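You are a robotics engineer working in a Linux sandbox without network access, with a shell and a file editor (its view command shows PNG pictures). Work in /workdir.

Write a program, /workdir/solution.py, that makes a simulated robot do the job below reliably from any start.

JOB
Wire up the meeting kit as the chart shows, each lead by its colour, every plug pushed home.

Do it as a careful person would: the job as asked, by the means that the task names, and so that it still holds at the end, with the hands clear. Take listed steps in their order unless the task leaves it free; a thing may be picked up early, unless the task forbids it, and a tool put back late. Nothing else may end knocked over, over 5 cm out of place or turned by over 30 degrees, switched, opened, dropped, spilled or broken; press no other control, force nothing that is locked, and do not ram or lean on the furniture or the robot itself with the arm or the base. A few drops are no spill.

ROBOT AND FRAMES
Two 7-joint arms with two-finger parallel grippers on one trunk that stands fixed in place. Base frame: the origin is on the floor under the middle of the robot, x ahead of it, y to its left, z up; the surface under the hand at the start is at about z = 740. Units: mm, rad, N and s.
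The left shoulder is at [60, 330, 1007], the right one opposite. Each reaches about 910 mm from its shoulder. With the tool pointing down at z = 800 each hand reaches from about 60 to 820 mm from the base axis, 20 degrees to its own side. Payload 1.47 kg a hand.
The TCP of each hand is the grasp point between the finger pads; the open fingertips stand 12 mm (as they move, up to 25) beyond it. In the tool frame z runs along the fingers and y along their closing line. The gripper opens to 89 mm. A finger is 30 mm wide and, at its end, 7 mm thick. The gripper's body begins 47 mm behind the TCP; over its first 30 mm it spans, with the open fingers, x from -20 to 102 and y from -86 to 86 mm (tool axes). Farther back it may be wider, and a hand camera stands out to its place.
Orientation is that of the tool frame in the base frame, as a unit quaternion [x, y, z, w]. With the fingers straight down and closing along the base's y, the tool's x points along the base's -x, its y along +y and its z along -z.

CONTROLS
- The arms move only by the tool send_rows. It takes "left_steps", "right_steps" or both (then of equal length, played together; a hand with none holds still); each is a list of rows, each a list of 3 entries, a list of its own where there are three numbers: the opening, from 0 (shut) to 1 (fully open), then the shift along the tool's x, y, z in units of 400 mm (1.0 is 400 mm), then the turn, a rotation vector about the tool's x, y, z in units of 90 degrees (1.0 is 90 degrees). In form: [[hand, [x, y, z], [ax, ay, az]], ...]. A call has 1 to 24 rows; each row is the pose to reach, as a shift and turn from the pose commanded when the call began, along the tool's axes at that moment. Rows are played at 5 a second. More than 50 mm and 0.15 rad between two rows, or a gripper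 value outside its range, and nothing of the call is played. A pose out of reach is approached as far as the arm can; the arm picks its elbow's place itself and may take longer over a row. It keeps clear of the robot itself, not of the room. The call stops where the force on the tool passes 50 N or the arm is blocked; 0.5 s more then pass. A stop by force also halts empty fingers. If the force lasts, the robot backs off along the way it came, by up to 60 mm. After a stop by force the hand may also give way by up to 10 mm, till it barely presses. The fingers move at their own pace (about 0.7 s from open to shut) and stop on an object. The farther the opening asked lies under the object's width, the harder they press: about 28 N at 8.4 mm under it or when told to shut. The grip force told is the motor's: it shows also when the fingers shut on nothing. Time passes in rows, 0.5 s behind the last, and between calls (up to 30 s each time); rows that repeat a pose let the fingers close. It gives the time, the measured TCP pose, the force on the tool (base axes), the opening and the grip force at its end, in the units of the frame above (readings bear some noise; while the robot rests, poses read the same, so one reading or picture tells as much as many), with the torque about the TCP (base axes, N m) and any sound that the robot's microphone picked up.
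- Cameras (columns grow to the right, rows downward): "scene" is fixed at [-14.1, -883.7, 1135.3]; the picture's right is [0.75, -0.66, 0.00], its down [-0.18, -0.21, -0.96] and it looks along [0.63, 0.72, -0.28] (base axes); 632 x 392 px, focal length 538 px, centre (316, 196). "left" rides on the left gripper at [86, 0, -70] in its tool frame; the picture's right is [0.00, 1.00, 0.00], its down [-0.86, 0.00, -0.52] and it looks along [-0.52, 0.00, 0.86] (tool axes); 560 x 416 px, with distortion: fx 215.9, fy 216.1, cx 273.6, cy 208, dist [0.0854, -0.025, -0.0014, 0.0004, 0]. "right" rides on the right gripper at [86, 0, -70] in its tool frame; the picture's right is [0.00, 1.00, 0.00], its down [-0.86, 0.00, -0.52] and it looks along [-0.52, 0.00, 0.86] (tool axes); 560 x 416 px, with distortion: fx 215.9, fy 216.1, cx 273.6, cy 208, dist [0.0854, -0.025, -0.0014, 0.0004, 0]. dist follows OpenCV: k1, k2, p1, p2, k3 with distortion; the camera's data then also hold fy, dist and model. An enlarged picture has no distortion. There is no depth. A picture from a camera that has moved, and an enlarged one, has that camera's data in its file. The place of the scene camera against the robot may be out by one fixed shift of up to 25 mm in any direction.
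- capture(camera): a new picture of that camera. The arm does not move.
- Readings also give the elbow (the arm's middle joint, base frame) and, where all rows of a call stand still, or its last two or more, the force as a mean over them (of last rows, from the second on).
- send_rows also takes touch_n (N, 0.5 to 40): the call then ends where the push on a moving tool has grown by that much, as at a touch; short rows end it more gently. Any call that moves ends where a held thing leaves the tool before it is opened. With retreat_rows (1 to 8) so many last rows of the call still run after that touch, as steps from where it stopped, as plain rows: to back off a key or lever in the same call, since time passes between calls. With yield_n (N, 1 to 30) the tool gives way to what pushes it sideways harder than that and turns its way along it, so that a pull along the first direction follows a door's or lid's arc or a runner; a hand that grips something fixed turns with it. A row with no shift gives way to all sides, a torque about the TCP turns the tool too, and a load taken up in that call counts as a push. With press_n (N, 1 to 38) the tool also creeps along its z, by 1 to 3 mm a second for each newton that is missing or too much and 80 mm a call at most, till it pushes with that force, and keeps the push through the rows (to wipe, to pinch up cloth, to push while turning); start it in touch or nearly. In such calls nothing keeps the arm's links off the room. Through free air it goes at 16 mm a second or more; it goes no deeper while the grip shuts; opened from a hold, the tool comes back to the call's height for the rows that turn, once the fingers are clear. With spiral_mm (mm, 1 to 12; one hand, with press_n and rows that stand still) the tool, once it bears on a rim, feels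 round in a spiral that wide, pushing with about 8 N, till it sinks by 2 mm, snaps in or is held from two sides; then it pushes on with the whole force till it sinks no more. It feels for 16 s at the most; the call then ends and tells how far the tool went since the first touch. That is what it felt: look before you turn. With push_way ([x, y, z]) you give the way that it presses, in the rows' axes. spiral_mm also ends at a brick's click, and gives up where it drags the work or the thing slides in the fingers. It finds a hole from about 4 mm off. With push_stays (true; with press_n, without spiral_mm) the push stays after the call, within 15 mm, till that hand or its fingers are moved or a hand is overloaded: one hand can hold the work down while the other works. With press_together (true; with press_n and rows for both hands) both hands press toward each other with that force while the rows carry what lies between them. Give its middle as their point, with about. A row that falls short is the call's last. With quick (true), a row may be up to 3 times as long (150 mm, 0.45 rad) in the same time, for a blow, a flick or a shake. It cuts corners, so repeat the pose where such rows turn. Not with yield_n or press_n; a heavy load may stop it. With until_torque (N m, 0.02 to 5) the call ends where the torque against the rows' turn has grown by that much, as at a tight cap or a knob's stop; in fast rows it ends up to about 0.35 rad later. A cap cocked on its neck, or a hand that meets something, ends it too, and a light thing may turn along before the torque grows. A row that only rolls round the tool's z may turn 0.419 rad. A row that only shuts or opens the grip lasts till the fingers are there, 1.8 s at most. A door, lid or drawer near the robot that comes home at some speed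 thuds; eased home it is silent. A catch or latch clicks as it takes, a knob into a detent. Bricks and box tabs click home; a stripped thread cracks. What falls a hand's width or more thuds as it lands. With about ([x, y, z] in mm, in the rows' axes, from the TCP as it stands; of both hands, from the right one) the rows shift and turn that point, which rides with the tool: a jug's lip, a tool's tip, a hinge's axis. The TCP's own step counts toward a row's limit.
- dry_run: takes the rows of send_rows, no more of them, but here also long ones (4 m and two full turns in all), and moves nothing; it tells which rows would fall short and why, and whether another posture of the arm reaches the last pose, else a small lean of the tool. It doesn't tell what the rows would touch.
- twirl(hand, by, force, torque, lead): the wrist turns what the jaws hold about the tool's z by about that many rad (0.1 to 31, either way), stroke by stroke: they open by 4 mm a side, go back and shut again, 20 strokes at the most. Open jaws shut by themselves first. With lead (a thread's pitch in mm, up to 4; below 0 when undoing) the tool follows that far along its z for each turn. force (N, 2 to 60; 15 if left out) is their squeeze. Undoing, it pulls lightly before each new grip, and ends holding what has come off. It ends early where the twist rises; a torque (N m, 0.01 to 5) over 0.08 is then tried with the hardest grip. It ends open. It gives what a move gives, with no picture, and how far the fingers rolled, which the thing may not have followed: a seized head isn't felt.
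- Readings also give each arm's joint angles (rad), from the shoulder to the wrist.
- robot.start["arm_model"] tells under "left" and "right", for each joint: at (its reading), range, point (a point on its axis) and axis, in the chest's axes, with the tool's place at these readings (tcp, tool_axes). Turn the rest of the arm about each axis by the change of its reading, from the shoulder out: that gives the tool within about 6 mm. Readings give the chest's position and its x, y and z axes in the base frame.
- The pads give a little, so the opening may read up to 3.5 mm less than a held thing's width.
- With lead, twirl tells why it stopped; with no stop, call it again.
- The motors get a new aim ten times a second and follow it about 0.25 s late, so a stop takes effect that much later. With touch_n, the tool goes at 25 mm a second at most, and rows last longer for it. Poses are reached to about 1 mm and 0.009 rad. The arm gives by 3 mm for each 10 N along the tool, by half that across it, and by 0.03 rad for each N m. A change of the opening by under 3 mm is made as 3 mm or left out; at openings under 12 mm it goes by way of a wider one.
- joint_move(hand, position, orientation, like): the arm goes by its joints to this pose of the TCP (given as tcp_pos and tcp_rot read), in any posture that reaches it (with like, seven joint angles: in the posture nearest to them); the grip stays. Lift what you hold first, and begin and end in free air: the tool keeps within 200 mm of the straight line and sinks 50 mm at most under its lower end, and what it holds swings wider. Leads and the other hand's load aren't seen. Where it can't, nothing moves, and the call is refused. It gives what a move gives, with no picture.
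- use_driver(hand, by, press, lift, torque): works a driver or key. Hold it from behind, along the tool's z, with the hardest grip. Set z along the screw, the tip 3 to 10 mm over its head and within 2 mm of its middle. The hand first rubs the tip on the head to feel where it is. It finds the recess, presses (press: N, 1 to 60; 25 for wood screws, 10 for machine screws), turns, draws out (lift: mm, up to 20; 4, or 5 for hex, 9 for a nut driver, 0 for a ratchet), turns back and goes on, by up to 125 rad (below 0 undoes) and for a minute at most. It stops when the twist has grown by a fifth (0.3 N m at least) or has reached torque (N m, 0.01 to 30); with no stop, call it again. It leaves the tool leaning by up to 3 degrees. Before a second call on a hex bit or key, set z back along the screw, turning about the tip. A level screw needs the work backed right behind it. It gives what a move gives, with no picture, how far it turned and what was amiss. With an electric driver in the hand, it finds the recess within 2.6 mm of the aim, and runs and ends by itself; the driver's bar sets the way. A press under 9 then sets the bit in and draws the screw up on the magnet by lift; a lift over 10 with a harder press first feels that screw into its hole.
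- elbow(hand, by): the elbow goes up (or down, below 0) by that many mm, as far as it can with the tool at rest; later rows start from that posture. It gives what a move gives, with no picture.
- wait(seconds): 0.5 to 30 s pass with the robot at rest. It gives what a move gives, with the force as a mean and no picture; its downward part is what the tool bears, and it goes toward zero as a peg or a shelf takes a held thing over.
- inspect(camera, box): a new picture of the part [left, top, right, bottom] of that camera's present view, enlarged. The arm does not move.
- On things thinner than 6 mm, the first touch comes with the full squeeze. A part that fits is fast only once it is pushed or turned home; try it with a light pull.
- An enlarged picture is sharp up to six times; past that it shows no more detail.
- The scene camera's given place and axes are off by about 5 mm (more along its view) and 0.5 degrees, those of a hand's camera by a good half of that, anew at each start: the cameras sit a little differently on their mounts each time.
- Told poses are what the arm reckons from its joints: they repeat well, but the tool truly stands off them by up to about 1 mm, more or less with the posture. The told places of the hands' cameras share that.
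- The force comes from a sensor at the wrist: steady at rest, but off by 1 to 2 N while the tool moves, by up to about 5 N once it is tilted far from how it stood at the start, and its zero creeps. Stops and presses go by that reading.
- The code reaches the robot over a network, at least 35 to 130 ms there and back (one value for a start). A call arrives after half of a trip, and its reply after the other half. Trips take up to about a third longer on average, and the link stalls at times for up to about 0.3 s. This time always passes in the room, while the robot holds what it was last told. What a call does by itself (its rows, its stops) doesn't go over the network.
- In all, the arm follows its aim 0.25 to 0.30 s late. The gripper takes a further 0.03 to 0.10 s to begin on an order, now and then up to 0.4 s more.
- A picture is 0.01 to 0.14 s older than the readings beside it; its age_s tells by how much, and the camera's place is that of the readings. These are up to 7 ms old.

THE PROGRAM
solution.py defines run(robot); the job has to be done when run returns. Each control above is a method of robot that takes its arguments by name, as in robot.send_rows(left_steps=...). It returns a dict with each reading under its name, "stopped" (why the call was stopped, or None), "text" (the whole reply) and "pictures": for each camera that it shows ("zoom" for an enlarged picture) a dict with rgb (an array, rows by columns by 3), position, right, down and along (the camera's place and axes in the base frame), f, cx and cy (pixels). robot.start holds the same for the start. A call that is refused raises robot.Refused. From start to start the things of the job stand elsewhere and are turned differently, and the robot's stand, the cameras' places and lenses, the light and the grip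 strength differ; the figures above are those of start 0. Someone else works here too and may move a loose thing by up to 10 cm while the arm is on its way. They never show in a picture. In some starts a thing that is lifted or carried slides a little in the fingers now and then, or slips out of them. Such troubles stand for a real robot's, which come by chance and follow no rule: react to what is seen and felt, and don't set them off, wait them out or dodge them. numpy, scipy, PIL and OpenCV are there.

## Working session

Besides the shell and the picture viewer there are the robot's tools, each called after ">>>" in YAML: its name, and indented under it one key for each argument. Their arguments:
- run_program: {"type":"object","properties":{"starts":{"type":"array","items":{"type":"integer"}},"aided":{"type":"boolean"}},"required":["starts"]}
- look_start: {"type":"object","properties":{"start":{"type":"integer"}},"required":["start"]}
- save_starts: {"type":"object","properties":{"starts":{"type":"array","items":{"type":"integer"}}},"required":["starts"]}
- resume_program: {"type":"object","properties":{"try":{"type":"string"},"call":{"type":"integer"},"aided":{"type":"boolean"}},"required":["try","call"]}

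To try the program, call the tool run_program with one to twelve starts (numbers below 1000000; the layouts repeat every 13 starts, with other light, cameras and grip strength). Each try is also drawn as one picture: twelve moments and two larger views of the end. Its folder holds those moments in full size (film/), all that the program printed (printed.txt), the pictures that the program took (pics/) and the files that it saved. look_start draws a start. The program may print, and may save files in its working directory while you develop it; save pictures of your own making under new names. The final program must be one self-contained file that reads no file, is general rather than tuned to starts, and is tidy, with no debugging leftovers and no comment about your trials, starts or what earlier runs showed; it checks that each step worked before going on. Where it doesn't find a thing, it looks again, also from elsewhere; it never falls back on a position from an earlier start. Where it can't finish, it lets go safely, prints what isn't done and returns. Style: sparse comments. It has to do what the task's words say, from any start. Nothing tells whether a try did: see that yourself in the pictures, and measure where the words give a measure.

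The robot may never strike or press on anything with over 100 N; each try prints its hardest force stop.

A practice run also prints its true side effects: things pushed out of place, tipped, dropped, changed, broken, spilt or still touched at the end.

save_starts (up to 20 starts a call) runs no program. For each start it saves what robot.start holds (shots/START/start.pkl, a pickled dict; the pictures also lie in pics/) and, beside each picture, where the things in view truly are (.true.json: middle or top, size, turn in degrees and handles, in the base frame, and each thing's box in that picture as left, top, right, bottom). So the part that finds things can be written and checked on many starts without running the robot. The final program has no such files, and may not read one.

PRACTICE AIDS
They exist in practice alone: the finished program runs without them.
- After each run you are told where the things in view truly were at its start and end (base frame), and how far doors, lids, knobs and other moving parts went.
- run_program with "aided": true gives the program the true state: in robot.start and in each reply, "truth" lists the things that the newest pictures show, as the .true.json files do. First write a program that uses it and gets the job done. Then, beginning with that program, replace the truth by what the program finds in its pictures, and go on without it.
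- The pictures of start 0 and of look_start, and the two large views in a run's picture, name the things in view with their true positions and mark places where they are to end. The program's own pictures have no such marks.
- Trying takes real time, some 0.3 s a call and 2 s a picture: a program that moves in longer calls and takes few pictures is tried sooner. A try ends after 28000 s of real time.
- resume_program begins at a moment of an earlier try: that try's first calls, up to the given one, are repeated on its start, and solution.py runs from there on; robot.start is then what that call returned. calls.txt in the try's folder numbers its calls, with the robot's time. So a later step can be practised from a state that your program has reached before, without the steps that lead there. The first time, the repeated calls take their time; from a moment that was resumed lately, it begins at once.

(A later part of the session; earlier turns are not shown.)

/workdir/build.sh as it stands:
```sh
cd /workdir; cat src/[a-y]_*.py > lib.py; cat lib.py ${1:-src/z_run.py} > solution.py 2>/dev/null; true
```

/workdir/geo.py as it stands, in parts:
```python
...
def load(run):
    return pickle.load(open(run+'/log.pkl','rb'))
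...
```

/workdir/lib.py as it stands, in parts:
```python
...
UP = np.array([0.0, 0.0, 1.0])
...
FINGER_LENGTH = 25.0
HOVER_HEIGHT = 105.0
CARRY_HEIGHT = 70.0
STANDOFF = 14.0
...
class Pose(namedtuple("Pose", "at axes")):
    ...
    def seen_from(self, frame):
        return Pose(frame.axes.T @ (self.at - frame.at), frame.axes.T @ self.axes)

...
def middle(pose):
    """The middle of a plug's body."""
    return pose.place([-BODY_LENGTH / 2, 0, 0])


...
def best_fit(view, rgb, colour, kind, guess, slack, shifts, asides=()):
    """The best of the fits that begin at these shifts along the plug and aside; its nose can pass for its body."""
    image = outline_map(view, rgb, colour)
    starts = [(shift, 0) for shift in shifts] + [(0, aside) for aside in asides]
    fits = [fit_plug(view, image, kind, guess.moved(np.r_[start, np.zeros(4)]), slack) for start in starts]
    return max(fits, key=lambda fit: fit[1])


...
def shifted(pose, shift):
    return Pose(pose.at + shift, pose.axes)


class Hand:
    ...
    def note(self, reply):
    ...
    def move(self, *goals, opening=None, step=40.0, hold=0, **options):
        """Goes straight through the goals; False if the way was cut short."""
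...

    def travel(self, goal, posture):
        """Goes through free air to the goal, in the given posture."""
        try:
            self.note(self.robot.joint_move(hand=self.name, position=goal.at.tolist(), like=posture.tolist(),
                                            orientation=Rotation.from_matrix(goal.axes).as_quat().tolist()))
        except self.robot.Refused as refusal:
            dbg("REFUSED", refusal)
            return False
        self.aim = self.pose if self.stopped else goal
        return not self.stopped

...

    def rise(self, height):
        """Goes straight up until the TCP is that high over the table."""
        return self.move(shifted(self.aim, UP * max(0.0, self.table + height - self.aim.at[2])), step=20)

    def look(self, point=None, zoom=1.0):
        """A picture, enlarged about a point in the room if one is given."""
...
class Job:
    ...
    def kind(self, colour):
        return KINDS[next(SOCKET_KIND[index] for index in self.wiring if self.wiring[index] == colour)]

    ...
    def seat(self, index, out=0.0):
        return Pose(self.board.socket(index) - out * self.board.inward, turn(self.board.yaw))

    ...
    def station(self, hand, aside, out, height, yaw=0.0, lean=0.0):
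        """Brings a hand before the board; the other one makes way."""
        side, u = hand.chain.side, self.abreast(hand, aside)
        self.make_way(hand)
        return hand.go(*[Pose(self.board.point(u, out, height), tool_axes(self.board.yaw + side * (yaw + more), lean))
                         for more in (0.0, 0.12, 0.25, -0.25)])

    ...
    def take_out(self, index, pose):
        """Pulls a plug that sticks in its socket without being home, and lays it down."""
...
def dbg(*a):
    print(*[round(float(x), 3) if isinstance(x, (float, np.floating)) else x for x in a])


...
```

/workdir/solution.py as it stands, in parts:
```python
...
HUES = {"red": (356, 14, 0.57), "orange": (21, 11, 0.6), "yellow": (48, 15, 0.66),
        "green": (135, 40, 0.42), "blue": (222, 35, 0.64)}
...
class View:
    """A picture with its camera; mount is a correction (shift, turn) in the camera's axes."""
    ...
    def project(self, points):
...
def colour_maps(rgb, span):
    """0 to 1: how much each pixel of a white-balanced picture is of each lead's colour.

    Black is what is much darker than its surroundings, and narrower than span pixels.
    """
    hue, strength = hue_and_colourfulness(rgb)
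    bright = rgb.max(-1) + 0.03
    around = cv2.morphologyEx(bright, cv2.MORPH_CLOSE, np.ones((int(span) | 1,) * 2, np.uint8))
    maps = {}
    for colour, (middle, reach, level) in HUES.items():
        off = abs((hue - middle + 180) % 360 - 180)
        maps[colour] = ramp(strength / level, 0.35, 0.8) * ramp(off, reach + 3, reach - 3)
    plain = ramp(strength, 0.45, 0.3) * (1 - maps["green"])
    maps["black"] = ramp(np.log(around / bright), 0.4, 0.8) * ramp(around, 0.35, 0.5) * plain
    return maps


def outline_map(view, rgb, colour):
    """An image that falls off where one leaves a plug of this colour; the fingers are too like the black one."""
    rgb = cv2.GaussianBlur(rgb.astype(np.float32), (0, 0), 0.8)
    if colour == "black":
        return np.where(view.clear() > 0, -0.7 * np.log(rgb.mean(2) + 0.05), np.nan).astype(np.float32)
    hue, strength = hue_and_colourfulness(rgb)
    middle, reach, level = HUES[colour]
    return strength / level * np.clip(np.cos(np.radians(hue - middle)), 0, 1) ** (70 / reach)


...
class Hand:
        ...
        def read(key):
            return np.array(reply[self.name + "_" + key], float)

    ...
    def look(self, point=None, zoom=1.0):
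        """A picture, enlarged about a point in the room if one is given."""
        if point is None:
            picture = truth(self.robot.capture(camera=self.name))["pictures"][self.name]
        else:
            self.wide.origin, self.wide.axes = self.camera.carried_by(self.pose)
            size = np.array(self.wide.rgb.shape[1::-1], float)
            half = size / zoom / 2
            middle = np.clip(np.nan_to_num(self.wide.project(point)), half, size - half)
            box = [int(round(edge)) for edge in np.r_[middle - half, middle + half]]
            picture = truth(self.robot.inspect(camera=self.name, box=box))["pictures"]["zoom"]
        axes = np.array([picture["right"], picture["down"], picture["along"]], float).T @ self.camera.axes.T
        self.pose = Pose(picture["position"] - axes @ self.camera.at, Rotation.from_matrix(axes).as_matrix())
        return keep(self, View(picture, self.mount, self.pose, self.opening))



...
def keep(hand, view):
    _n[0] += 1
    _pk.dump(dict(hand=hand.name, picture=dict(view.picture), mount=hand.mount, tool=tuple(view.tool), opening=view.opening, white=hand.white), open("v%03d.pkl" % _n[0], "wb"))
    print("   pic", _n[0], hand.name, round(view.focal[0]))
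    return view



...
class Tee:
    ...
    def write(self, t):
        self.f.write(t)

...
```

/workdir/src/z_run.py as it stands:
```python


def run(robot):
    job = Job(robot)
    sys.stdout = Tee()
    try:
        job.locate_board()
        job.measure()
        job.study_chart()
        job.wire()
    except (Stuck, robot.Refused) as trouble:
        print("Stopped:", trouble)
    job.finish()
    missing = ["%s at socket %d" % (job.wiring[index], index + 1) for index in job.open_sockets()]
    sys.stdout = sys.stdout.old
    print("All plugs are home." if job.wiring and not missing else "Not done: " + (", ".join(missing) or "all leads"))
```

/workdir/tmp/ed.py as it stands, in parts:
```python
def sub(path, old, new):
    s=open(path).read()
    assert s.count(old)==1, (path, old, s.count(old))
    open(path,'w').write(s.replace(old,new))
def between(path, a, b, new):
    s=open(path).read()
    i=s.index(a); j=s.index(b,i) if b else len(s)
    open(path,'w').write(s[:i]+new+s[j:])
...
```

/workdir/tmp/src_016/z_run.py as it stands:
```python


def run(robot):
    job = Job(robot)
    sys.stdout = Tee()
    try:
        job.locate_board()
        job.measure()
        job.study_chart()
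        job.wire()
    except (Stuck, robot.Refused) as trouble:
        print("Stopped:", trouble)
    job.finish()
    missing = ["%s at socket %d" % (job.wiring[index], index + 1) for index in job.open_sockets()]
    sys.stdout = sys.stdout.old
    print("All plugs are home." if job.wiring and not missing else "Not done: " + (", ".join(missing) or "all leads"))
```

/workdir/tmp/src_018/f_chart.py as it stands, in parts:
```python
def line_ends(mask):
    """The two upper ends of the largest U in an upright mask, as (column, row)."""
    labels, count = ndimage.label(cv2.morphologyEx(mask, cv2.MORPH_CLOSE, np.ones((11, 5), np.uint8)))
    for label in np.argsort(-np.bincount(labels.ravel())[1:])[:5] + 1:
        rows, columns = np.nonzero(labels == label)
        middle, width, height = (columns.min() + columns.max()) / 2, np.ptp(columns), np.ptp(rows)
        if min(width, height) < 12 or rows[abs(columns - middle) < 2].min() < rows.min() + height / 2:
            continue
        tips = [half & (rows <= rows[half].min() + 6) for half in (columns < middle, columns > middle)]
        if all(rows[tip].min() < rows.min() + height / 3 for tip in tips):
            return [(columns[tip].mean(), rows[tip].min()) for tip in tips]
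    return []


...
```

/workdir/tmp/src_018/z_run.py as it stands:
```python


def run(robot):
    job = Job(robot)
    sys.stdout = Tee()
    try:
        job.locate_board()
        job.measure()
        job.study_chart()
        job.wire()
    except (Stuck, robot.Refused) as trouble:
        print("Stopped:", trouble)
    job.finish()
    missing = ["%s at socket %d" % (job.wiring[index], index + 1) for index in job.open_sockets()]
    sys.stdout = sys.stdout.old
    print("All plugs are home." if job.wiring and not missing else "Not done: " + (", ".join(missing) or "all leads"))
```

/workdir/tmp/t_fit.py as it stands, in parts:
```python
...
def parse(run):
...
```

```bash
cd /workdir; cat -n src/g_job.py
```

```text
     1	
     2	
     3	class Stuck(Exception):
     4	    """The job can't go on."""
     5	
     6	
     7	class Snagged(Exception):
     8	    """The carried plug's cord is caught."""
     9	
    10	
    11	Loose = namedtuple("Loose", "colour pose score sight")
    12	
    13	
    14	class Job:
    15	    def __init__(self, robot):
    16	        self.hands = [Hand(robot, name) for name in HANDS]
    17	        self.board, self.wiring = None, {}
    18	        self.seated, self.parked, self.sights = set(), set(), {}
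    19	        self.setbacks = Counter()
    20	        self.tried, self.blanks = defaultdict(list), []
    21	        self.leads = {}
    22	
    23	    def kind(self, colour):
    24	        return KINDS[next(SOCKET_KIND[index] for index in self.wiring if self.wiring[index] == colour)]
    25	
    26	    def open_sockets(self, colour=None):
    27	        return [index for index in sorted(self.wiring)
    28	                if index not in self.seated and colour in (None, self.wiring[index])]
    29	
    30	    def seat(self, index, out=0.0):
    31	        return Pose(self.board.socket(index) - out * self.board.inward, turn(self.board.yaw))
    32	
    33	    def abreast(self, hand, aside):
    34	        """The place along the board that lies so far to this hand's side of the robot."""
    35	        return self.board.place([self.board.origin[0], hand.chain.side * aside, 0])[0]
    36	
    37	    def station(self, hand, aside, out, height, yaw=0.0, lean=0.0):
    38	        """Brings a hand before the board; the other one makes way."""
    39	        side, u = hand.chain.side, self.abreast(hand, aside)
    40	        self.make_way(hand)
    41	        return hand.go(*[Pose(self.board.point(u, out, height), tool_axes(self.board.yaw + side * (yaw + more), lean))
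    42	                         for more in (0.0, 0.12, 0.25, -0.25)])
    43	
    44	    def make_way(self, hand):
    45	        self.parked.discard(hand.name)
    46	        for other in self.hands:
    47	            if other is not hand:
    48	                self.park(other)
    49	
    50	    def park(self, hand):
    51	        if hand.name in self.parked:
    52	            return
    53	        if hand.aim.at[2] < hand.table + HOVER_HEIGHT - 1:
    54	            hand.rise(HOVER_HEIGHT)
    55	        side, u = hand.chain.side, self.abreast(hand, 290)
    56	        if not hand.go(*[Pose(self.board.point(u, out, 285), tool_axes(self.board.yaw + side * yaw, -0.05))
    57	                         for out, yaw in ((155, 0.3), (155, 0.15), (150, 0.0), (150, -0.3), (110, 0.3))]):
    58	            raise Stuck("the %s hand can't get out of the way" % hand.name)
    59	        self.parked.add(hand.name)
    60	
    61	    def locate_board(self):
    62	        """Finds the board roughly, from the start's pictures or else from better places."""
    63	        self.board, best = find_board([hand.wide for hand in self.hands], TABLE_GUESS)
    64	        dbg("board", self.board.origin, self.board.yaw, best)
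    65	        for ahead in (np.clip(self.board.origin[0] - 180, 310, 520), 330, 420, 500):
    66	            if best > 0.62:
    67	                break
    68	            for hand in self.hands:
    69	                place = np.array([ahead, hand.chain.side * 220, TABLE_GUESS + 250])
    70	                hand.go(*[Pose(place, tool_axes(hand.chain.side * yaw)) for yaw in (0.0, 0.2, -0.3)])
    71	            board, match = find_board([hand.look() for hand in self.hands], TABLE_GUESS)
    72	            dbg("board", board.origin, board.yaw, match)
    73	            if match > best:
    74	                self.board, best = board, match
    75	        if best < 0.45:
    76	            raise Stuck("the kit wasn't found")
    77	
    78	    def touch_table(self, hand, spot):
    79	        """The table's height at a bare spot as this arm reckons it, or None."""
    80	        above = np.r_[spot[:2], TABLE_GUESS + HOVER_HEIGHT]
    81	        self.make_way(hand)
    82	        if not hand.go(*[Pose(above, tool_axes(self.board.yaw + hand.chain.side * yaw)) for yaw in (0.1, 0.3, -0.3)]):
    83	            return None
    84	        hand.move(shifted(hand.aim, -45 * UP), opening=24, step=15, hold=1)
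    85	        rest = hand.force
    86	        if not hand.move(shifted(hand.aim, -70 * UP), step=3, touch_n=3):
    87	            hand.move(shifted(hand.aim, -3 * UP), hold=2)
    88	        height = hand.pose.at[2] - finger_reach(hand.opening) if hand.force[2] - rest[2] > 1.5 else None
    89	        hand.move(shifted(hand.aim, 80 * UP), opening=FULL_OPENING, step=20)
    90	        dbg("touch", hand.name, height)
    91	        return height
    92	
    93	    def feel_table(self, hand):
    94	        """Touches the table until two spots agree on its height."""
    95	        self.park(hand)
    96	        view = hand.look()
    97	        hand.white = table_white(view, self.board)
    98	        sight, heights = Sight(view, hand.white, self.board), []
    99	        for aside, out in ((120, 80), (260, 80), (190, 150), (120, 150), (300, 130)):
   100	            near = self.board.point(self.abreast(hand, aside), out, 0)
   101	            height = self.touch_table(hand, middle(sight.free_spot(near)))
   102	            if height is not None:
   103	                alike = [other for other in heights if abs(other - height) < 2.0]
   104	                if alike:
   105	                    hand.table = np.mean(alike + [height])
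   106	                    dbg("table", hand.name, hand.table)
   107	                    return
   108	                heights.append(height)
   109	        raise Stuck("the table's height is unclear")
   110	
   111	    def measure(self):
   112	        """Finds the table's height, the sockets' places and how the cameras sit on the hands."""
   113	        for hand in self.hands:
   114	            self.feel_table(hand)
   115	        table = np.mean([hand.table for hand in self.hands])
   116	        self.board = Board(np.r_[self.board.origin[:2], table + SOCKET_HEIGHT], self.board.yaw)
   117	        views = []
   118	        for shift in (0, 45, -40):
   119	            for hand in self.hands[::-1]:
   120	                end = max(hand.chain.side * self.board.socket(index)[1] for index in (0, -1))
   121	                for aside, out, height, yaw in ((70, 45, 110, 0.1), (140, 75, 110, 0.85), (170, 110, 100, 0.1),
   122	                                                (280, 50, 125, 0.1), (end, 65, 110, 0.1)):
   123	                    if self.station(hand, aside + shift, out, height, yaw):
   124	                        views.append((hand.name, hand.look()))
   125	            result = calibrate(views, self.board)
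   126	            if result is not None:
   127	                self.board, mounts = result
   128	                for hand in self.hands:
   129	                    hand.mount = mounts[hand.name]
   130	                return
   131	            self.board = find_board([view for _, view in views], table)[0]
   132	        raise Stuck("the sockets weren't found")
   133	
   134	    def study_chart(self):
   135	        centre = SOCKET_U[-1] / 2
   136	        for hand, shift, out, zoom in ((1, 0, 150, 1.8), (0, 0, 150, 1.8), (1, 90, 110, 1.5), (0, -90, 110, 1.5),
   137	                                       (1, 0, 190, 2.2)):
   138	            hand = self.hands[hand]
   139	            aside = hand.chain.side * self.board.point(centre + shift, 0, 0)[1]
   140	            if self.station(hand, max(aside, -40), out, 340, 0.05, 0.6):
   141	                view = hand.look(self.board.point(centre + shift, -200, 150), zoom)
   142	                self.wiring = read_chart(view, self.board) or {}
   143	                dbg("chart", self.wiring)
   144	                if self.wiring:
   145	                    return
   146	        raise Stuck("the chart couldn't be read")
   147	
   148	    def sight(self, hand, point=None, zoom=1.0):
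   149	        hidden = [self.seat(index).place(np.vstack(plug_parts(KINDS[SOCKET_KIND[index]])[:2])) for index in self.seated]
   150	        return Sight(hand.look(point, zoom), hand.white, self.board, hidden)
   151	
   152	    def survey(self, effort):
   153	        """The loose plugs that are still to go in, and the sights; with effort, from nearer places too."""
   154	        for hand in self.hands:
   155	            self.park(hand)
   156	        self.sights = {hand.name: self.sight(hand) for hand in self.hands}
   157	        sights = list(self.sights.values())
   158	        for hand in self.hands if effort else ():
   159	            for aside in (40, 220, 400):
   160	                if self.station(hand, aside, 220 - 50 * effort, 170, 0.3 * (effort - 1)):
   161	                    sights.append(self.sight(hand))
   162	        loose = []
   163	        for colour in sorted({self.wiring[index] for index in self.open_sockets()}):
   164	            found = []
   165	            for sight in sights:
   166	                for score, pose in sight.plugs(colour, self.kind(colour)):
   167	                    ray = pose.at - sight.view.origin
   168	                    score -= 0.25 * max(0.0, np.hypot(*ray[:2]) / -ray[2] - 0.7)
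   169	                    score -= 0.2 * sum(np.linalg.norm(pose.at - at) < 15 for at in self.blanks)
   170	                    if score > 0.8 - 0.12 * effort:
   171	                        found.append(Loose(colour, pose, score, sight))
   172	            best = []
   173	            for plug in sorted(found, key=lambda plug: -plug.score):
   174	                if all(np.linalg.norm(middle(plug.pose) - middle(other.pose)) > 24 for other in best):
   175	                    best.append(plug)
   176	            loose += best[:len(self.open_sockets(colour))]
   177	        dbg("survey", effort, [(p.colour, self.board.place(p.pose.at).round().tolist(), round(p.pose.yaw, 2), round(float(p.score), 2)) for p in loose])
   178	        return loose, sights
   179	
   180	    def assign(self, loose):
   181	        """A socket for each loose plug, such that no lead's ends cross."""
   182	        def along(plug):
   183	            return self.board.place(plug.pose.at)[0]
   184	
   185	        plugs = {}
   186	        for colour in {plug.colour for plug in loose}:
   187	            ends, sockets = sorted((plug for plug in loose if plug.colour == colour), key=along), self.open_sockets(colour)
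   188	            if len(ends) < len(sockets) and along(ends[0]) > SOCKET_U[sockets].mean():
   189	                sockets = sockets[1:]
   190	            plugs.update(zip(sockets, ends))
   191	        return plugs
   192	
   193	    def next_socket(self, plugs, sights):
   194	        """The socket to fill now, so that the leads get least in one another's way to the end."""
   195	        stages, pairs = [], []
   196	        for colour in sorted(set(self.wiring.values())):
   197	            pair = [index for index in sorted(self.wiring) if self.wiring[index] == colour]
   198	            ends = [plugs[index].pose if index in plugs else self.seat(index) for index in pair]
   199	            lead = trace(sights, self.board, colour, ends, [index not in plugs for index in pair])
   200	            self.leads.update({pair[0]: lead, pair[1]: lead[::-1]})
   201	            stages.append(Stage(lead, frozenset(end for end in (0, -1) if pair[end] in plugs), SOCKET_U[pair]))
   202	            pairs.append(pair)
   203	        costs = {pairs[k][end]: cost for (k, end), cost in first_moves(stages).items()}
   204	        dbg("costs", {k: round(float(c), 2) for k, c in costs.items()}, [len(s.lead) for s in stages])
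   205	        return min(costs, key=lambda index: costs[index] + max(0.0, 0.9 - plugs[index].score)
   206	                   + 0.15 * self.setbacks[index] + 10 * (self.setbacks[index] >= MOST_SETBACKS))
   207	
   208	    def wire(self):
   209	        effort = 0
   210	        for _ in range(90):
   211	            if not self.open_sockets() or any(hand.popped for hand in self.hands):
   212	                self.verify()
   213	            if not self.open_sockets():
   214	                return
   215	            loose, sights = self.survey(effort)
   216	            plugs = self.assign(loose)
   217	            hopeless = all(self.setbacks[index] >= MOST_SETBACKS for index in plugs)
   218	            if hopeless or not effort and len(plugs) < len(self.open_sockets()):
   219	                effort += 1
   220	                if effort > 3:
   221	                    raise Stuck("no plug is left that can be taken")
   222	                continue
   223	            effort = 0
   224	            index = self.next_socket(plugs, sights)
   225	            dbg("=== TAKE", plugs[index].colour, index)
   226	            if self.plug_in(plugs[index], index):
   227	                self.tried, self.blanks = defaultdict(list), []
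   228	            else:
   229	                dbg("=== SETBACK", plugs[index].colour)
   230	                self.setbacks[index] += 1
   231	
   232	    def tool_over(self, hand, pose, back, height, flip=False):
   233	        at = pose.place([-back, 0, 0])
   234	        return Pose(np.r_[at[:2], hand.table + height], tool_axes(pose.yaw + np.pi * flip))
   235	
   236	    def approach(self, pose, goal, may_flip=True):
   237	        """Brings a hand over a plug, in a posture that also serves for the way on to the goal.
   238	
   239	        Returns the hand and whether it is turned round, so that it can only shift the plug.
   240	        """
   241	        hands = sorted(self.hands, key=lambda hand: -hand.chain.side * (pose.at[1] + goal.at[1]))
   242	        for flip in (False, True)[:1 + may_flip]:
   243	            for hand in hands:
   244	                if min(hand.chain.side * pose.at[1], hand.chain.side * goal.at[1]) < -150 and hand is hands[1]:
   245	                    continue
   246	                last = goal.moved(np.array([-80.0 * flip, 0, 0, 0, 0, 0]))
   247	                way = [self.tool_over(hand, where, GRASPS[0].back, height, flip) for where, height in
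   248	                       ((pose, HOVER_HEIGHT), (pose, FINGER_LENGTH), (pose, CARRY_HEIGHT), (last, 48))]
   249	                cost, posture = hand.chain.plan(way, hand.joints)
   250	                dbg("plan", hand.name, flip, cost)
   251	                if posture is not None:
   252	                    self.make_way(hand)
   253	                    if hand.travel(way[0], posture):
   254	                        return hand, flip
   255	        return None, False
   256	
   257	    def close_look(self, hand, colour, guess, least):
   258	        """The pose of the plug that lies near the guess or None, whether it lies flat, and the sight of it."""
   259	        kind = self.kind(colour)
   260	        sight = self.sight(hand, middle(guess), 3.0)
   261	
   262	        def fit(start):
   263	            return best_fit(sight.view, sight.rgb, colour, kind, start, (3, 3, 0.4, 0.03, 0.04, 0.15), (0, -5, -10, 5))
< truncated lines 264-284 >
...he fingers on the plug; False, with the hand raised again, if they hold nothing."""
   285	        kind = self.kind(colour)
   286	        under = pose.at[2] - kind.height / 2 - hand.table
   287	        low = self.tool_over(hand, pose, grasp.back, under + FINGER_LENGTH + grasp.rise, flip)
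   288	        opening = grasp_width(kind, grasp) + 2 * grasp.gap
   289	        hand.move(shifted(low, 55 * UP), opening=opening, step=15, hold=2)
   290	        if not hand.move(low, step=3, hold=1, touch_n=3.5):
   291	            hand.move(shifted(hand.pose, 0.8 * UP))
   292	        if hand.pose.at[2] - low.at[2] + grasp.rise < 8:
   293	            hand.set_fingers(0)
   294	            dbg("width", hand.opening - kind.width)
   295	            if hand.opening > 2:
   296	                return True
   297	            hand.set_fingers(opening)
   298	        hand.rise(HOVER_HEIGHT)
   299	        return False
   300	
   301	    def slide(self, hand, colour, pose, shift, flip):
   302	        """Rests the shut fingertips on a plug that has no room beside it, and draws it over the table."""
   303	        kind = self.kind(colour)
   304	        back = BODY_LENGTH / 2 + 0.1 * shift @ pose.axes[:, 0]
   305	        aside = np.clip(shift @ pose.axes[:, 1], -0.8, 0.8) * pose.axes[:, 1]
   306	        top = self.tool_over(hand, shifted(pose, aside), back, FINGER_LENGTH + kind.height, flip)
   307	        hand.move(shifted(top, 45 * UP), opening=0, step=15, hold=3)
   308	        if not hand.move(shifted(top, -5 * UP), step=4, touch_n=3) and hand.pose.at[2] < top.at[2] + 6:
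   309	            hand.move(shifted(hand.aim, -0.9 * UP), hold=2)
   310	            hand.move(shifted(hand.aim, shift), step=3, touch_n=6)
   311	        hand.rise(HOVER_HEIGHT)
   312	        hand.set_fingers(24)
   313	
   314	    def draw_out(self, index):
   315	        """Takes a lead by its cord, behind what lies on it, and draws its plug out from under that."""
   316	        colour, lead = self.wiring[index], self.leads[index]
   317	        others = np.concatenate([other for k, other in self.leads.items() if self.wiring[k] != colour])
   318	        room = np.minimum(abs(lead[:, None] - others).min(1), 30)
   319	        k = max(range(6, min(15, len(lead) // 2)), key=lambda k: room[k - 1:k + 2].min() - 1.5 * k, default=6)
   320	        nodes = lead.take([k - 1, k, k + 1, k + 7], mode="clip")
   321	        ahead, spot, behind, goal = self.board.point(nodes.real, nodes.imag, np.full(4, 2))
   322	        guess = Pose(spot, turn(np.arctan2(*(ahead - behind)[1::-1])))
   323	        front = guess.moved(np.array([GRASPS[0].back, 0, 0, 0, 0, 0]))
   324	        hand, flip = self.approach(front, shifted(front, goal - spot))
   325	        cord = hand and self.sight(hand, spot, 3.0).cord_at(guess, colour)
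   326	        dbg("draw", k, room[k - 1:k + 2], goal - spot, cord and cord.seen_from(guess).at)
   327	        if cord is None:
   328	            return
   329	        plug = Pose(np.r_[cord.place([CORD_GRASP.back, 0, 0])[:2], hand.table + self.kind(colour).height / 2], cord.axes)
   330	        if self.pick(hand, colour, plug, CORD_GRASP, flip):
   331	            lifted = shifted(hand.aim, 4 * UP)
   332	            hand.move(lifted, shifted(lifted, goal - spot), step=5, touch_n=5)
   333	            self.let_go(hand)
   334	
   335	    def plug_in(self, plug, index):
   336	        """One go at a plug. It ends with the hand empty and raised."""
   337	        colour, kind, pose = plug.colour, self.kind(plug.colour), plug.pose
   338	        for _ in range(4):
   339	            guess = pose
   340	            hand, flip = self.approach(guess, self.seat(index, 10))
   341	            if hand is None:
   342	                return False
   343	            pose, flat, sight = self.close_look(hand, colour, guess, max(0.3, 0.5 - 0.04 * self.setbacks[index]))
   344	            if pose is None:
   345	                self.blanks.append(guess.at)
   346	                return False
   347	            if np.linalg.norm(pose.at - guess.at) < 20 and abs(wrap(pose.yaw - guess.yaw)) < 0.2:
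   348	                break
   349	        else:
   350	            pose, flat = guess, False
   351	        versus("hover", colour, kind, pose)
   352	
   353	        covered = sight.covered(pose, kind, colour)
   354	        costs = {grasp: grasp.cost + 6 * np.sqrt(share) + 3 * covered
   355	                 for grasp, share in zip(GRASPS, sight.crowding(pose, kind, colour))}
   356	        costs["draw"] = CORD_GRASP.cost
   357	        if flat and not covered:
   358	            costs["slide"] = SLIDE_COST
   359	        tried = Counter(way for at, way in self.tried[colour] if np.linalg.norm(at - pose.at) < 20)
   360	        way = min(costs, key=lambda way: costs[way] + 3 * tried[way])
   361	        self.tried[colour].append((pose.at, way))
   362	        dbg("grasp", GRASPS.index(way) if way in GRASPS else way, np.array(list(costs.values())))
   363	        if not flat:
   364	            dbg("ROUGH")
   365	        if covered:
   366	            dbg("COVERED")
   367	        if way == "draw":
   368	            self.draw_out(index)
   369	        elif way == "slide":
   370	            self.slide(hand, colour, pose, plug.sight.way_out(pose, kind), flip)
   371	        elif self.pick(hand, colour, pose, way, flip):
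   372	            firm = way.firm and flat and not (flip or covered) and abs(hand.opening - kind.width) < 0.65
   373	            if self.deliver(hand, index, pose, flip, firm):
   374	                self.seated.add(index)
   375	                return self.check(hand, index)
   376	        return False
   377	
   378	    def deliver(self, hand, index, pose, flip, firm):
   379	        """Plugs in what was taken at this pose, or else lays it down, and lets go."""
   380	        colour, taken = self.wiring[index], hand.aim
   381	        held = Pose(pose.seen_from(hand.pose).at * [1, 0, 1], tool_axes(np.pi * flip).T)
   382	        home = False
   383	        try:
   384	            home = firm and self.insert(hand, colour, held, index)
   385	            if not home and hand.opening > 2:
   386	                self.set_down(hand, colour, held, index)
   387	        except Snagged:
   388	            dbg("SNAG")
   389	            self.tried[colour] += [(pose.at, grasp) for grasp in GRASPS]
   390	            hand.move(Pose(np.r_[taken.at[:2], hand.aim.at[2]], taken.axes), taken, step=5, touch_n=5)
   391	        self.let_go(hand)
   392	        return home
   393	
   394	    def tool_for(self, held, pose):
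   395	        """The tool's pose that puts the held plug at this pose."""
   396	        axes = pose.axes @ held.axes.T
   397	        return Pose(pose.at - axes @ held.at, axes)
   398	
   399	    def carry(self, hand, goal):
   400	        """Takes the held plug over the other leads to the goal; False if it is lost or meets something there."""
   401	        width = hand.opening
   402	        high = [Pose(np.r_[pose.at[:2], hand.table + CARRY_HEIGHT], pose.axes) for pose in (hand.aim, goal)]
   403	        arrived = hand.move(*high, step=5, touch_n=5)
   404	        if not arrived and hand.opening > 2:
   405	            raise Snagged
   406	        return arrived and hand.move(goal, step=5, touch_n=5) and abs(hand.opening - width) < 1.5
   407	
   408	    def in_hand(self, hand, colour, held, shifts=(0,)):
   409	        """A picture of the plug in the fingers, its pose there, and how well that matches."""
   410	        guess = held.carried_by(hand.pose)
   411	        view = hand.look(guess.place([-5, 0, 0]), 3.5)
   412	        pose, found = best_fit(view, view.rgb / hand.white, colour, self.kind(colour), guess,
   413	                               (3, 1.5, 0.1, 0.01, 0.005, 0.01), shifts, (-2, 2))
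   414	        versus("held", colour, self.kind(colour), guess)
   415	        dbg("in hand", pose.seen_from(guess).at, found)
   416	        return view, pose.seen_from(hand.pose), found
   417	
   418	    def insert(self, hand, colour, held, index):
   419	        """Carries the plug to its socket and pushes it home; else leaves it in the hand, clear of the socket."""
   420	        kind, inward, socket = self.kind(colour), self.board.inward, self.board.socket(index)
   421	        _, first, first_found = self.in_hand(hand, colour, held, (0, -5, -10, 5))
   422	        if -first.at[0] < 16.0:
   423	            return False
   424	        before = self.seat(index, kind.nose + STANDOFF)
   425	        before = self.tool_for(held, shifted(before, UP * (hand.table - self.board.table + AIM_HIGH)))
   426	        if not self.carry(hand, before):
   427	            return False
   428	        view, second, found = self.in_hand(hand, colour, first)
   429	        if abs(second.at[0] - first.at[0]) > 1.8 or found < 0.45 * first_found:
   430	            dbg("SLID")
   431	            return False
   432	        hole, match = find_socket(view, self.board, index, 4.0, hole_only=True)
   433	        offset = (hole if match > 0.6 else socket) - second.carried_by(hand.pose).at
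   434	        shift = (offset @ self.board.along) * self.board.along + (offset @ inward - kind.nose - 5) * inward
   435	        near = Pose(np.r_[(hand.pose.at + shift)[:2], before.at[2]], before.axes)
   436	        dbg("hole", hole - socket, match, "shift", shift)
   437	        hand.move(near, step=4, hold=2)
   438	        hand.trim(near)
   439	        rest, width = hand.force, hand.opening
   440	        home = self.push(hand, rest, 7.0)
   441	        if not home and abs(hand.opening - width) < 1.5:
   442	            dbg("SPIRAL")
   443	            self.unload(hand)
   444	            hand.move(near, step=4, hold=1)
   445	            hand.feel_round(inward, 20)
   446	            home = "snap" in hand.heard
   447	            if (hand.pose.at - near.at) @ inward > 7 or home:
   448	                home = self.push(hand, rest, 2.5, inside=True)
   449	        if not home:
   450	            self.unload(hand)
   451	            hand.move(shifted(hand.aim, inward * ((before.at - hand.aim.at) @ inward)), step=4)
   452	        return home
   453	
   454	    def push(self, hand, rest, first_step, inside=False):
   455	        """Pushes by small steps, giving way sideways, until the plug clicks or the force is too much."""
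   456	        inward, width = self.board.inward, hand.opening
   457	        clicked, touch, step = inside and "snap" in hand.heard, None, first_step * inward
   458	        for _ in range(30):
   459	            hand.move(shifted(hand.aim, step), step=3, hold=2)
   460	            if clicked:
   461	                return True
   462	            force, depth = hand.force - rest, hand.pose.at @ inward
   463	            push = -force @ inward
   464	            clicked = "snap" in hand.heard
   465	            if touch is None and push > 3:
   466	                touch = depth
   467	            inside = inside or (touch is not None and depth - touch > 1.5)
   468	            if push > (MOST_PUSH if inside else 20) or hand.stopped or abs(hand.opening - width) > 1.5:
   469	                return clicked
   470	            step = (1.5 if clicked else 2.5) * inward + inside * np.clip(0.15 * (force + push * inward), -1, 1)
   471	        return False
   472	
   473	    def unload(self, hand):
   474	        hand.move(hand.pose, step=5, hold=1)
   475	
   476	    def let_go(self, hand):
   477	        self.unload(hand)
   478	        hand.set_fingers(max(hand.opening + 10, 14))
   479	        hand.rise(HOVER_HEIGHT)
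   480	
   481	    def set_down(self, hand, colour, held, index):
   482	        """Lays the plug on bare table near its socket, pointing at the board."""
   483	        dbg("set down", hand.opening)
   484	        near = (self.seat(index, 90).at + hand.pose.at) / 2
   485	        spot = self.sights[hand.name].free_spot(near, colour)
   486	        spot = Pose(np.r_[spot.at[:2], hand.table + self.kind(colour).height / 2 + 0.5], spot.axes)
   487	        self.carry(hand, self.tool_for(held, spot))
   488	
   489	    def check(self, hand, index):
   490	        """Looks at a plugged socket. If the plug isn't home, the socket counts as open again."""
   491	        seat, colour = self.seat(index), self.wiring[index]
   492	        for offset in (None, -70, 40, 0):
   493	            if offset is not None:
   494	                self.station(hand, hand.chain.side * (seat.at[1] + offset), 30, 120, 0.1)
   495	            elif hand.name in self.parked or abs(hand.pose.at[1] - seat.at[1]) > 100:
   496	                continue
   497	            view = hand.look(middle(seat), 4.0)
   498	            pose, found = best_fit(view, view.rgb / hand.white, colour, self.kind(colour), seat,
   499	                                   (3, 2, 0.3, 0.01, 0.01, 0.02), (0, -5, -10))
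   500	            dbg("verify", index, colour, pose.seen_from(seat).at, found)
   501	            deep, aside, _ = pose.seen_from(seat).at
   502	            there = found > 0.33 and abs(aside) < 4
   503	            if there and abs(deep - 1) < 3.4:
   504	                return True
   505	        self.seated.remove(index)
   506	        if there and deep < 0:
   507	            self.take_out(index, shifted(self.seat(index, -deep), UP * (hand.table - self.board.table)))
   508	        return False
   509	
   510	    def take_out(self, index, pose):
   511	        """Pulls a plug that sticks in its socket without being home, and lays it down."""
   512	        colour = self.wiring[index]
   513	        dbg("TAKE OUT")
   514	        hand, _ = self.approach(pose, self.seat(index, 90), may_flip=False)
   515	        if hand and self.pick(hand, colour, pose, GRASPS[1], False):
   516	            way = -(self.kind(colour).nose + STANDOFF) * self.board.inward
   517	            hand.move(shifted(hand.aim, way), step=2)
   518	            self.deliver(hand, index, shifted(pose, way), False, False)
   519	
   520	    def verify(self):
   521	        for hand in self.hands:
   522	            hand.popped = False
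   523	        for index in sorted(self.seated):
   524	            self.check(max(self.hands, key=lambda hand: hand.chain.side * self.board.socket(index)[1]), index)
   525	
   526	    def finish(self):
   527	        """Leaves both hands empty and clear of the kit."""
   528	        for hand in self.hands:
   529	            try:
   530	                if hand.grip == 0 and hand.opening > 2:
   531	                    low = np.r_[hand.aim.at[:2], hand.table + FINGER_LENGTH + 2]
   532	                    hand.move(Pose(low, hand.aim.axes), step=5, touch_n=4)
   533	                    self.let_go(hand)
   534	                if self.board is not None:
   535	                    self.park(hand)
   536	            except (Stuck, hand.robot.Refused) as trouble:
   537	                print("Not parked:", trouble)
```

```bash
cd /workdir; sed -n 255,290p src/g_job.py; sed -n 855,905p runs/019_start37/log.txt | cut -c1-260
```

```text
        return None, False

    def close_look(self, hand, colour, guess, least):
        """The pose of the plug that lies near the guess or None, whether it lies flat, and the sight of it."""
        kind = self.kind(colour)
        sight = self.sight(hand, middle(guess), 3.0)

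        def fit(start):
            return best_fit(sight.view, sight.rgb, colour, kind, start, (3, 3, 0.4, 0.03, 0.04, 0.15), (0, -5, -10, 5))

        seen = [(score, rough) for score, rough in sight.plugs(colour, kind)[:3] if score > 0.6]
        best = None
        for score, rough in seen:
            pose, found = fit(rough)
            turned = pose.moved(np.array([-BODY_LENGTH, 0, 0, 0, 0, np.pi]))
            if sight.tail(turned, colour) > sight.tail(pose, colour):
                pose, found = fit(turned)
            dbg("close", score, found, pose.seen_from(guess).at, pose.seen_from(guess).yaw, pose.pitch)
            found -= np.linalg.norm(middle(pose) - middle(guess)) / 400
            if found > least:
                best, least = pose, found
        flat = best is not None
        if not flat and seen and seen[0][0] > 0.9:
            best = seen[0][1]
        if best is None:
            return None, False, sight
        return Pose(np.r_[best.at[:2], hand.table + kind.height / 2], turn(best.yaw)), flat, sight

    def pick(self, hand, colour, pose, grasp, flip):
        """Closes the fingers on the plug; False, with the hand raised again, if they hold nothing."""
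        kind = self.kind(colour)
        under = pose.at[2] - kind.height / 2 - hand.table
        low = self.tool_over(hand, pose, grasp.back, under + FINGER_LENGTH + grasp.rise, flip)
        opening = grasp_width(kind, grasp) + 2 * grasp.gap
        hand.move(shifted(low, 55 * UP), opening=opening, step=15, hold=2)
        if not hand.move(low, step=3, hold=1, touch_n=3.5):
   left 1144.2 [554.   95.8 809.7] F [-0.1  0.   0.1] o 14.7 j7 2.885 el 63.0  
   left 1145.9 [553.6  96.1 788.6] F [0.  0.1 0. ] o 14.7 j7 2.885 el 61.1  
   pic 201 left 764
   TRUTH held blue est-true [ 1.19  0.7  -1.22] yaw 0.136 tilt 87 [761.0, 778.0]
in hand [ 0.19  0.1  -0.  ] 0.733
hole [0.   0.48 0.18] 0.926 shift [9.3  0.18 0.  ]
   left 1147.7 [563.1  96.4 788.1] F [-0.2  0.1  0.2] o 14.7 j7 2.885 el 60.9  
   left 1149.4 [570.   96.1 788.4] F [-0.1  0.   0.2] o 14.7 j7 2.889 el 62.9  
   left 1150.6 [571.6  96.  788.4] F [-1.8 -0.1  0.4] o 14.7 j7 2.89 el 64.1  
   left 1151.9 [573.9  96.2 788.4] F [-3.9  0.5  1. ] o 14.7 j7 2.894 el 63.9  
   left 1153.2 [575.2  96.  788.5] F [-7.5  0.3  2.1] o 14.7 j7 2.896 el 65.1  
   left 1154.4 [576.3  95.8 788.4] F [-12.8   0.4   3.9] o 14.7 j7 2.897 el 66.1  
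   left 1155.7 [576.4  95.8 788.5] F [-16.2   1.4   3.6] o 14.7 j7 2.899 el 66.0  
   left 1157.0 [577.8  95.8 788.4] F [-20.4   1.2   4.4] o 14.7 j7 2.901 el 67.1  
   left 1158.2 [578.   95.8 788.5] F [-26.2   1.6   5.5] o 14.7 j7 2.902 el 67.0  
   left 1159.5 [581.4  95.8 787.8] F [-22.1   1.2   2.5] o 14.7 j7 2.904 el 68.1 heard: snap 
   left 1160.8 [581.9  95.8 787.8] F [-24.1   1.5   3.1] o 14.7 j7 2.904 el 67.9  
   left 1162.2 [581.8  96.  787.8] F [-0.8 -0.2 -0.1] o 14.7 j7 2.904 el 68.0  
   left 1163.3 [581.8  96.  787.9] F [ 0.  -0.1  0.4] o 24.8 j7 2.904 el 68.0  
   left 1164.5 [581.7  96.2 845.7] F [-0.1  0.2  0.1] o 24.8 j7 2.927 el 75.1  
   pic 202 left 864
verify 3 blue [0.38 0.19 0.04] 1.0
   left 1169.0 [582.2 211.1 798.4] F [-5.4 -0.9  4. ] o 25.6 j7 -0.112 el 214.1  stopped (left hand): the force on the tool passed its limit at 62 N (the readings are from after the stop); the commanded pose is now the measured one
   left 1172.8 [570.5 234.7 859.9] F [0.  0.1 0.4] o 25.2 j7 -2.737 el 307.1  
   pic 203 left 864
verify 0 red [-0.57  0.16 -0.08] 0.955
   pic 204 left 865
verify 1 yellow [-0.09  0.04 -0.03] 0.973
   pic 205 left 870
verify 2 yellow [0.54 0.38 0.11] 0.982
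   left 1175.4 [570.3  27.4 860.2] F [0.1 0.  0.3] o 25.2 j7 -2.496 el 235.0  
   pic 206 left 864
verify 3 blue [ 0.28 -0.05 -0.03] 1.0
   left 1178.2 [ 445.6  289.6 1025.2] F [0.1 0.1 0.4] o 25.2 j7 -2.751 el 333.1  
   right 1180.1 [570.2 -75.8 860.1] F [-0.1  0.1  0.3] o 26.9 j7 -2.573 el -254.1  
   pic 207 right 864
verify 5 blue [ 0.28  0.07 -0.04] 1.0
   pic 208 right 865
verify 6 red [-0.33  0.24  0.02] 1.0
   pic 209 right 864
verify 7 green [-0.34  0.06 -0.06] 0.883
   pic 210 right 864
verify 8 black [ 0.69  0.38 -0.01] 0.495
   pic 211 right 866
verify 9 orange [ 0.41  0.07 -0.08] 0.982
   right 1182.6 [ 569.4 -329.   860.2] F [0.4 0.3 0.2] o 26.9 j7 -2.787 el -330.9  
   pic 212 right 867
verify 10 black [ 0.78  0.15 -0.01] 0.523
   pic 213 right 865
verify 11 orange [ 0.62 -0.89 -0.  ] 0.82
   right 1190.1 [ 569.5 -540.3  860.3] F [ 0.  -0.1  0.2] o 26.9 j7 2.791 el -374.9  
```

```bash
cd /workdir; ls runs/019_start37 | grep -v pkl | head -20; ls runs/019_start37/film; tail -40 runs/019_start37/calls.txt | cut -c1-300
```

```text
calls.txt
film
film.png
log.txt
pics
printed.txt
solution.py
00_0s.png
01_38s.png
02_79s.png
03_120s.png
04_182s.png
05_259s.png
06_413s.png
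07_577s.png
08_756s.png
09_891s.png
10_1052s.png
11_1197s.png
612 1137.1 s inspect
613 1142.6 s send_rows
614 1144.2 s send_rows
615 1145.9 s send_rows
616 1146.0 s inspect
617 1147.7 s send_rows
618 1149.4 s send_rows
619 1150.6 s send_rows
620 1151.9 s send_rows
621 1153.2 s send_rows
622 1154.4 s send_rows
623 1155.7 s send_rows
624 1157.0 s send_rows
625 1158.2 s send_rows
626 1159.5 s send_rows
627 1160.8 s send_rows
628 1162.2 s send_rows
629 1163.3 s send_rows
630 1164.5 s send_rows
631 1164.7 s inspect
632 1169.0 s joint_move
633 1172.8 s joint_move
634 1173.0 s inspect
635 1173.1 s inspect
636 1173.3 s inspect
637 1175.4 s joint_move
638 1175.5 s inspect
639 1178.2 s joint_move
640 1180.1 s joint_move
641 1180.2 s inspect
642 1180.4 s inspect
643 1180.6 s inspect
644 1180.8 s inspect
645 1181.0 s inspect
646 1182.6 s joint_move
647 1182.7 s inspect
648 1182.9 s inspect
649 1190.1 s joint_move
650 1190.2 s inspect
651 1197.4 s joint_move
```

```bash
cd /workdir; cat tmp/ed.py; cat tmp/mkstress.sh; cat tmp/odd.sh; cp -r src tmp/src_019; python3 - <<'E'
import pickle
s=pickle.load(open('shots/0/start.pkl','rb'))
print(s['arm_model']['left']['range'])
E
```

```text
def sub(path, old, new):
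    s=open(path).read()
    assert s.count(old)==1, (path, old, s.count(old))
    open(path,'w').write(s.replace(old,new))
def between(path, a, b, new):
    s=open(path).read()
    i=s.index(a); j=s.index(b,i) if b else len(s)
    open(path,'w').write(s[:i]+new+s[j:])
H,B,C,S,T,A,J=['/workdir/src/'+n+'.py' for n in 'a_head b_view c_plug d_sight d_tangle e_arm g_job'.split()]
cd /workdir; (echo "ORDER, DROP, HALF = $1, $2, $3"; cat tmp/z_stress.py; sed 's/    sys.stdout = Tee()/    sys.stdout = Tee(); stress(job, robot)/' src/z_run.py) > tmp/z_s.py; bash build.sh tmp/z_s.py
bash /workdir/tmp/sm.sh "$@" | sed 's/STOP touch.*calib/calib/' | sed -E 's/( v[0-9]+:[-0-9.\/]+){11,} end/ ... end/' | awk '!/[0-9] [LR] p[0-9]+ c[0-9.\/]+ g[012] w[-0-9.]+ h[-0-9.\/]+ h[-0-9.\/]+ o\([^)]*\) <snap [-0-9.]+> v[0-9]+:[-0-9.\/]+( RANDOM)?$/' | cut -c1-330
[[-3.05433, 3.05433], [-2.02458, 2.05949], [-3.05433, 3.05433], [-0.05236, 3.15905], [-3.05433, 3.05433], [-1.65806, 3.10669], [-3.05433, 3.05433]]
```

```bash
cd /workdir; grep -h "plan " runs/018*/log.txt | awk '{print $3, ($4=="inf"?"inf":int($4*2)/2)}' | sort | uniq -c; grep -h REFUSED runs/01[789]*/log.txt | cut -c1-200 | sort | uniq -c
```

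```text
     76 False 0
     23 False 0.5
     30 False 1
      9 False 1.5
      3 False 2
      1 False 2.5
      3 False 3
```

```bash
cd /workdir/tmp; cat > e20.py <<'E'
from ed import *
sub(H, "HOVER_HEIGHT = 105.0\n", "TRAVEL_HEIGHT = 160.0\nHOVER_HEIGHT = 105.0\n")
between(A, "    def travel(self, goal, posture):", "    def rise(self, height):", '''    def above(self, pose):
        """Moves by the joints sag on their way, so they begin and end no lower than this."""
        return shifted(pose, UP * max(0.0, self.table + TRAVEL_HEIGHT - pose.at[2]))

    def plan(self, way):
        return self.chain.plan([self.above(way[0])] + way, self.joints)

    def travel(self, goal, posture):
        """Goes through free air to the goal, in a planned posture."""
        self.rise(TRAVEL_HEIGHT)
        above = self.above(goal)
        try:
            self.note(self.robot.joint_move(hand=self.name, position=above.at.tolist(), like=posture.tolist(),
                                            orientation=Rotation.from_matrix(above.axes).as_quat().tolist()))
        except self.robot.Refused as refusal:
            dbg("REFUSED", refusal)
            return False
        self.aim = self.pose if self.stopped else above
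        return not self.stopped and (above.at[2] == goal.at[2] or self.move(goal, step=15, hold=2))

    def go(self, *choices):
        """Travels to one of these poses; the earlier ones are preferred."""
        plans = [self.plan([goal]) for goal in choices]
        for k in sorted(range(len(plans)), key=lambda k: plans[k][0] + 0.25 * k):
            if plans[k][1] is not None and self.travel(choices[k], plans[k][1]):
                return True
        return False

''')
sub(A, '''        return self.move(shifted(self.aim, UP * max(0.0, self.table + height - self.aim.at[2])), step=20)
''', '''        missing = self.table + height - self.aim.at[2]
        if missing > 0.5:
            self.move(shifted(self.aim, UP * missing), step=20)
''')
sub(J, '''        if hand.aim.at[2] < hand.table + HOVER_HEIGHT - 1:
            hand.rise(HOVER_HEIGHT)
''', '')
sub(J, "cost, posture = hand.chain.plan(way, hand.joints)", "cost, posture = hand.plan(way)")
between(J, "        seat, colour = self.seat(index), self.wiring[index]\n        for offset", "    def take_out", '''        seat, colour, ajar = self.seat(index), self.wiring[index], []
        for offset in (None, -70, 40, 0):
            if offset is not None:
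                self.station(hand, hand.chain.side * (seat.at[1] + offset), 30, 120, 0.1)
            elif hand.name in self.parked or abs(hand.pose.at[1] - seat.at[1]) > 100:
                continue
            view = hand.look(middle(seat), 4.0)
            pose, found = best_fit(view, view.rgb / hand.white, colour, self.kind(colour), seat,
                                   (3, 2, 0.3, 0.01, 0.01, 0.02), (0, -5, -10))
            dbg("verify", index, colour, pose.seen_from(seat).at, found)
            deep, aside, _ = pose.seen_from(seat).at
            if found > 0.33 and abs(aside) < 4:
                if abs(deep - 1) < 3.4:
                    return True
                ajar += [(found, -deep)] * int(deep < 0)
        self.seated.remove(index)
        if ajar:
            self.take_out(index, shifted(self.seat(index, max(ajar)[1]), UP * (hand.table - self.board.table)))
        return False

''')
E
python3 e20.py; cd ..; grep -n "rise(" src/*.py; bash build.sh; python3 -c "import solution"
```

```text
src/e_arm.py:173:        self.rise(TRAVEL_HEIGHT)
src/e_arm.py:192:    def rise(self, height):
src/g_job.py:296:        hand.rise(HOVER_HEIGHT)
src/g_job.py:309:        hand.rise(HOVER_HEIGHT)
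src/g_job.py:477:        hand.rise(HOVER_HEIGHT)
```

```bash
cd /workdir/tmp; cat > e21.py <<'E'
from ed import *
F='/workdir/src/f_chart.py'
# shadowed names
sub(C, '''    for colour, (middle, reach, level) in HUES.items():
        off = abs((hue - middle + 180) % 360 - 180)''', '''    for colour, (tone, reach, level) in HUES.items():
        off = abs((hue - tone + 180) % 360 - 180)''')
sub(C, '''    middle, reach, level = HUES[colour]
    return strength / level * np.clip(np.cos(np.radians(hue - middle)), 0, 1) ** (70 / reach)''',
'''    tone, reach, level = HUES[colour]
    return strength / level * np.clip(np.cos(np.radians(hue - tone)), 0, 1) ** (70 / reach)''')
sub(A, '''            middle = np.clip(np.nan_to_num(self.wide.project(point)), half, size - half)
            box = [int(round(edge)) for edge in np.r_[middle - half, middle + half]]''',
'''            centre = np.clip(np.nan_to_num(self.wide.project(point)), half, size - half)
            box = [int(round(edge)) for edge in np.r_[centre - half, centre + half]]''')
sub(F, '''        middle, width, height = (columns.min() + columns.max()) / 2, np.ptp(columns), np.ptp(rows)
        if min(width, height) < 12 or rows[abs(columns - middle) < 2].min() < rows.min() + height / 2:
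            continue
        tips = [half & (rows <= rows[half].min() + 6) for half in (columns < middle, columns > middle)]''',
'''        centre, width, height = (columns.min() + columns.max()) / 2, np.ptp(columns), np.ptp(rows)
        if min(width, height) < 12 or rows[abs(columns - centre) < 2].min() < rows.min() + height / 2:
            continue
        tips = [half & (rows <= rows[half].min() + 6) for half in (columns < centre, columns > centre)]''')
E
python3 e21.py; cd ..; cat > final.py <<'E'
import ast, glob, re
parts = [open(p).read().strip("\n") for p in sorted(glob.glob('src/[a-x]_*.py')) + ['src/z_run.py']]
s = "\n\n\n".join(parts) + "\n"
s = re.sub(r'\n +if (not flat|covered):\n +dbg\("(ROUGH|COVERED)"\)', '', s)
s = "\n".join(l for l in s.split("\n") if not re.match(r' *(dbg\(|versus\(|sys\.stdout)', l))
s = re.sub(r'truth\((self\.robot\.\w+\([^()]*\))\)', r'\1', s)
s = s.replace("keep(self, View(picture, self.mount, self.pose, self.opening))", "View(picture, self.mount, self.pose, self.opening)")
s = s.replace(" as refusal", "")
assert not re.search(r'\b(dbg|versus|truth|Tee|sys)\b', s)
open('solution.py', 'w').write(s)
tree = ast.parse(s)
for k, l in enumerate(s.split("\n"), 1):
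    if len(l) > 120: print("long", k, len(l), l.strip()[:70])
loads = {n.id for n in ast.walk(tree) if isinstance(n, ast.Name) and isinstance(n.ctx, ast.Load)} | {n.attr for n in ast.walk(tree) if isinstance(n, ast.Attribute) and isinstance(n.ctx, ast.Load)}
for n in ast.walk(tree):
    if isinstance(n, (ast.FunctionDef, ast.ClassDef)) and n.name not in loads and not n.name.startswith("__"): print("unused def", n.name)
    if isinstance(n, ast.Attribute) and isinstance(n.ctx, ast.Store) and n.attr not in loads: print("unused attr", n.attr)
    if isinstance(n, ast.alias) and (n.asname or n.name) not in loads: print("unused import", n.name)
top = set()
for n in tree.body:
    if isinstance(n, ast.Assign):
        top |= {t.id for t in n.targets}
        for t in n.targets:
            if t.id not in loads: print("unused const", t.id)
    elif isinstance(n, (ast.FunctionDef, ast.ClassDef)): top.add(n.name)
for f in ast.walk(tree):
    if isinstance(f, ast.FunctionDef):
        st = {n.id for n in ast.walk(f) if isinstance(n, ast.Name) and isinstance(n.ctx, ast.Store)} | {a.arg for a in f.args.args}
        ld = {n.id for n in ast.walk(f) if isinstance(n, ast.Name) and isinstance(n.ctx, ast.Load)}
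        if st - ld - {"_"}: print("unused local", f.name, st - ld - {"_"})
        if st & top: print("shadow", f.name, st & top)
print(len(s.split("\n")), "lines")
E
python3 final.py
```

```text
long 503 124 self.usable = view.clear() * (np.minimum(board.room(ground), board.roo
long 626 124 layers = [np.dstack([cv2.dilate(sight.maps[colour], np.ones((2, 2))), 
long 1166 123 ends, sockets = sorted((plug for plug in loose if plug.colour == colou
long 1301 121 plug = Pose(np.r_[cord.place([CORD_GRASP.back, 0, 0])[:2], hand.table 
shadow find_board {'run'}
shadow plug_outline {'run'}
shadow trace {'run'}
unused local line_ends {'count'}
unused local tool_over {'self'}
unused local approach {'cost'}
unused local tool_for {'self'}
unused local carry {'self'}
unused local unload {'self'}
1510 lines
```

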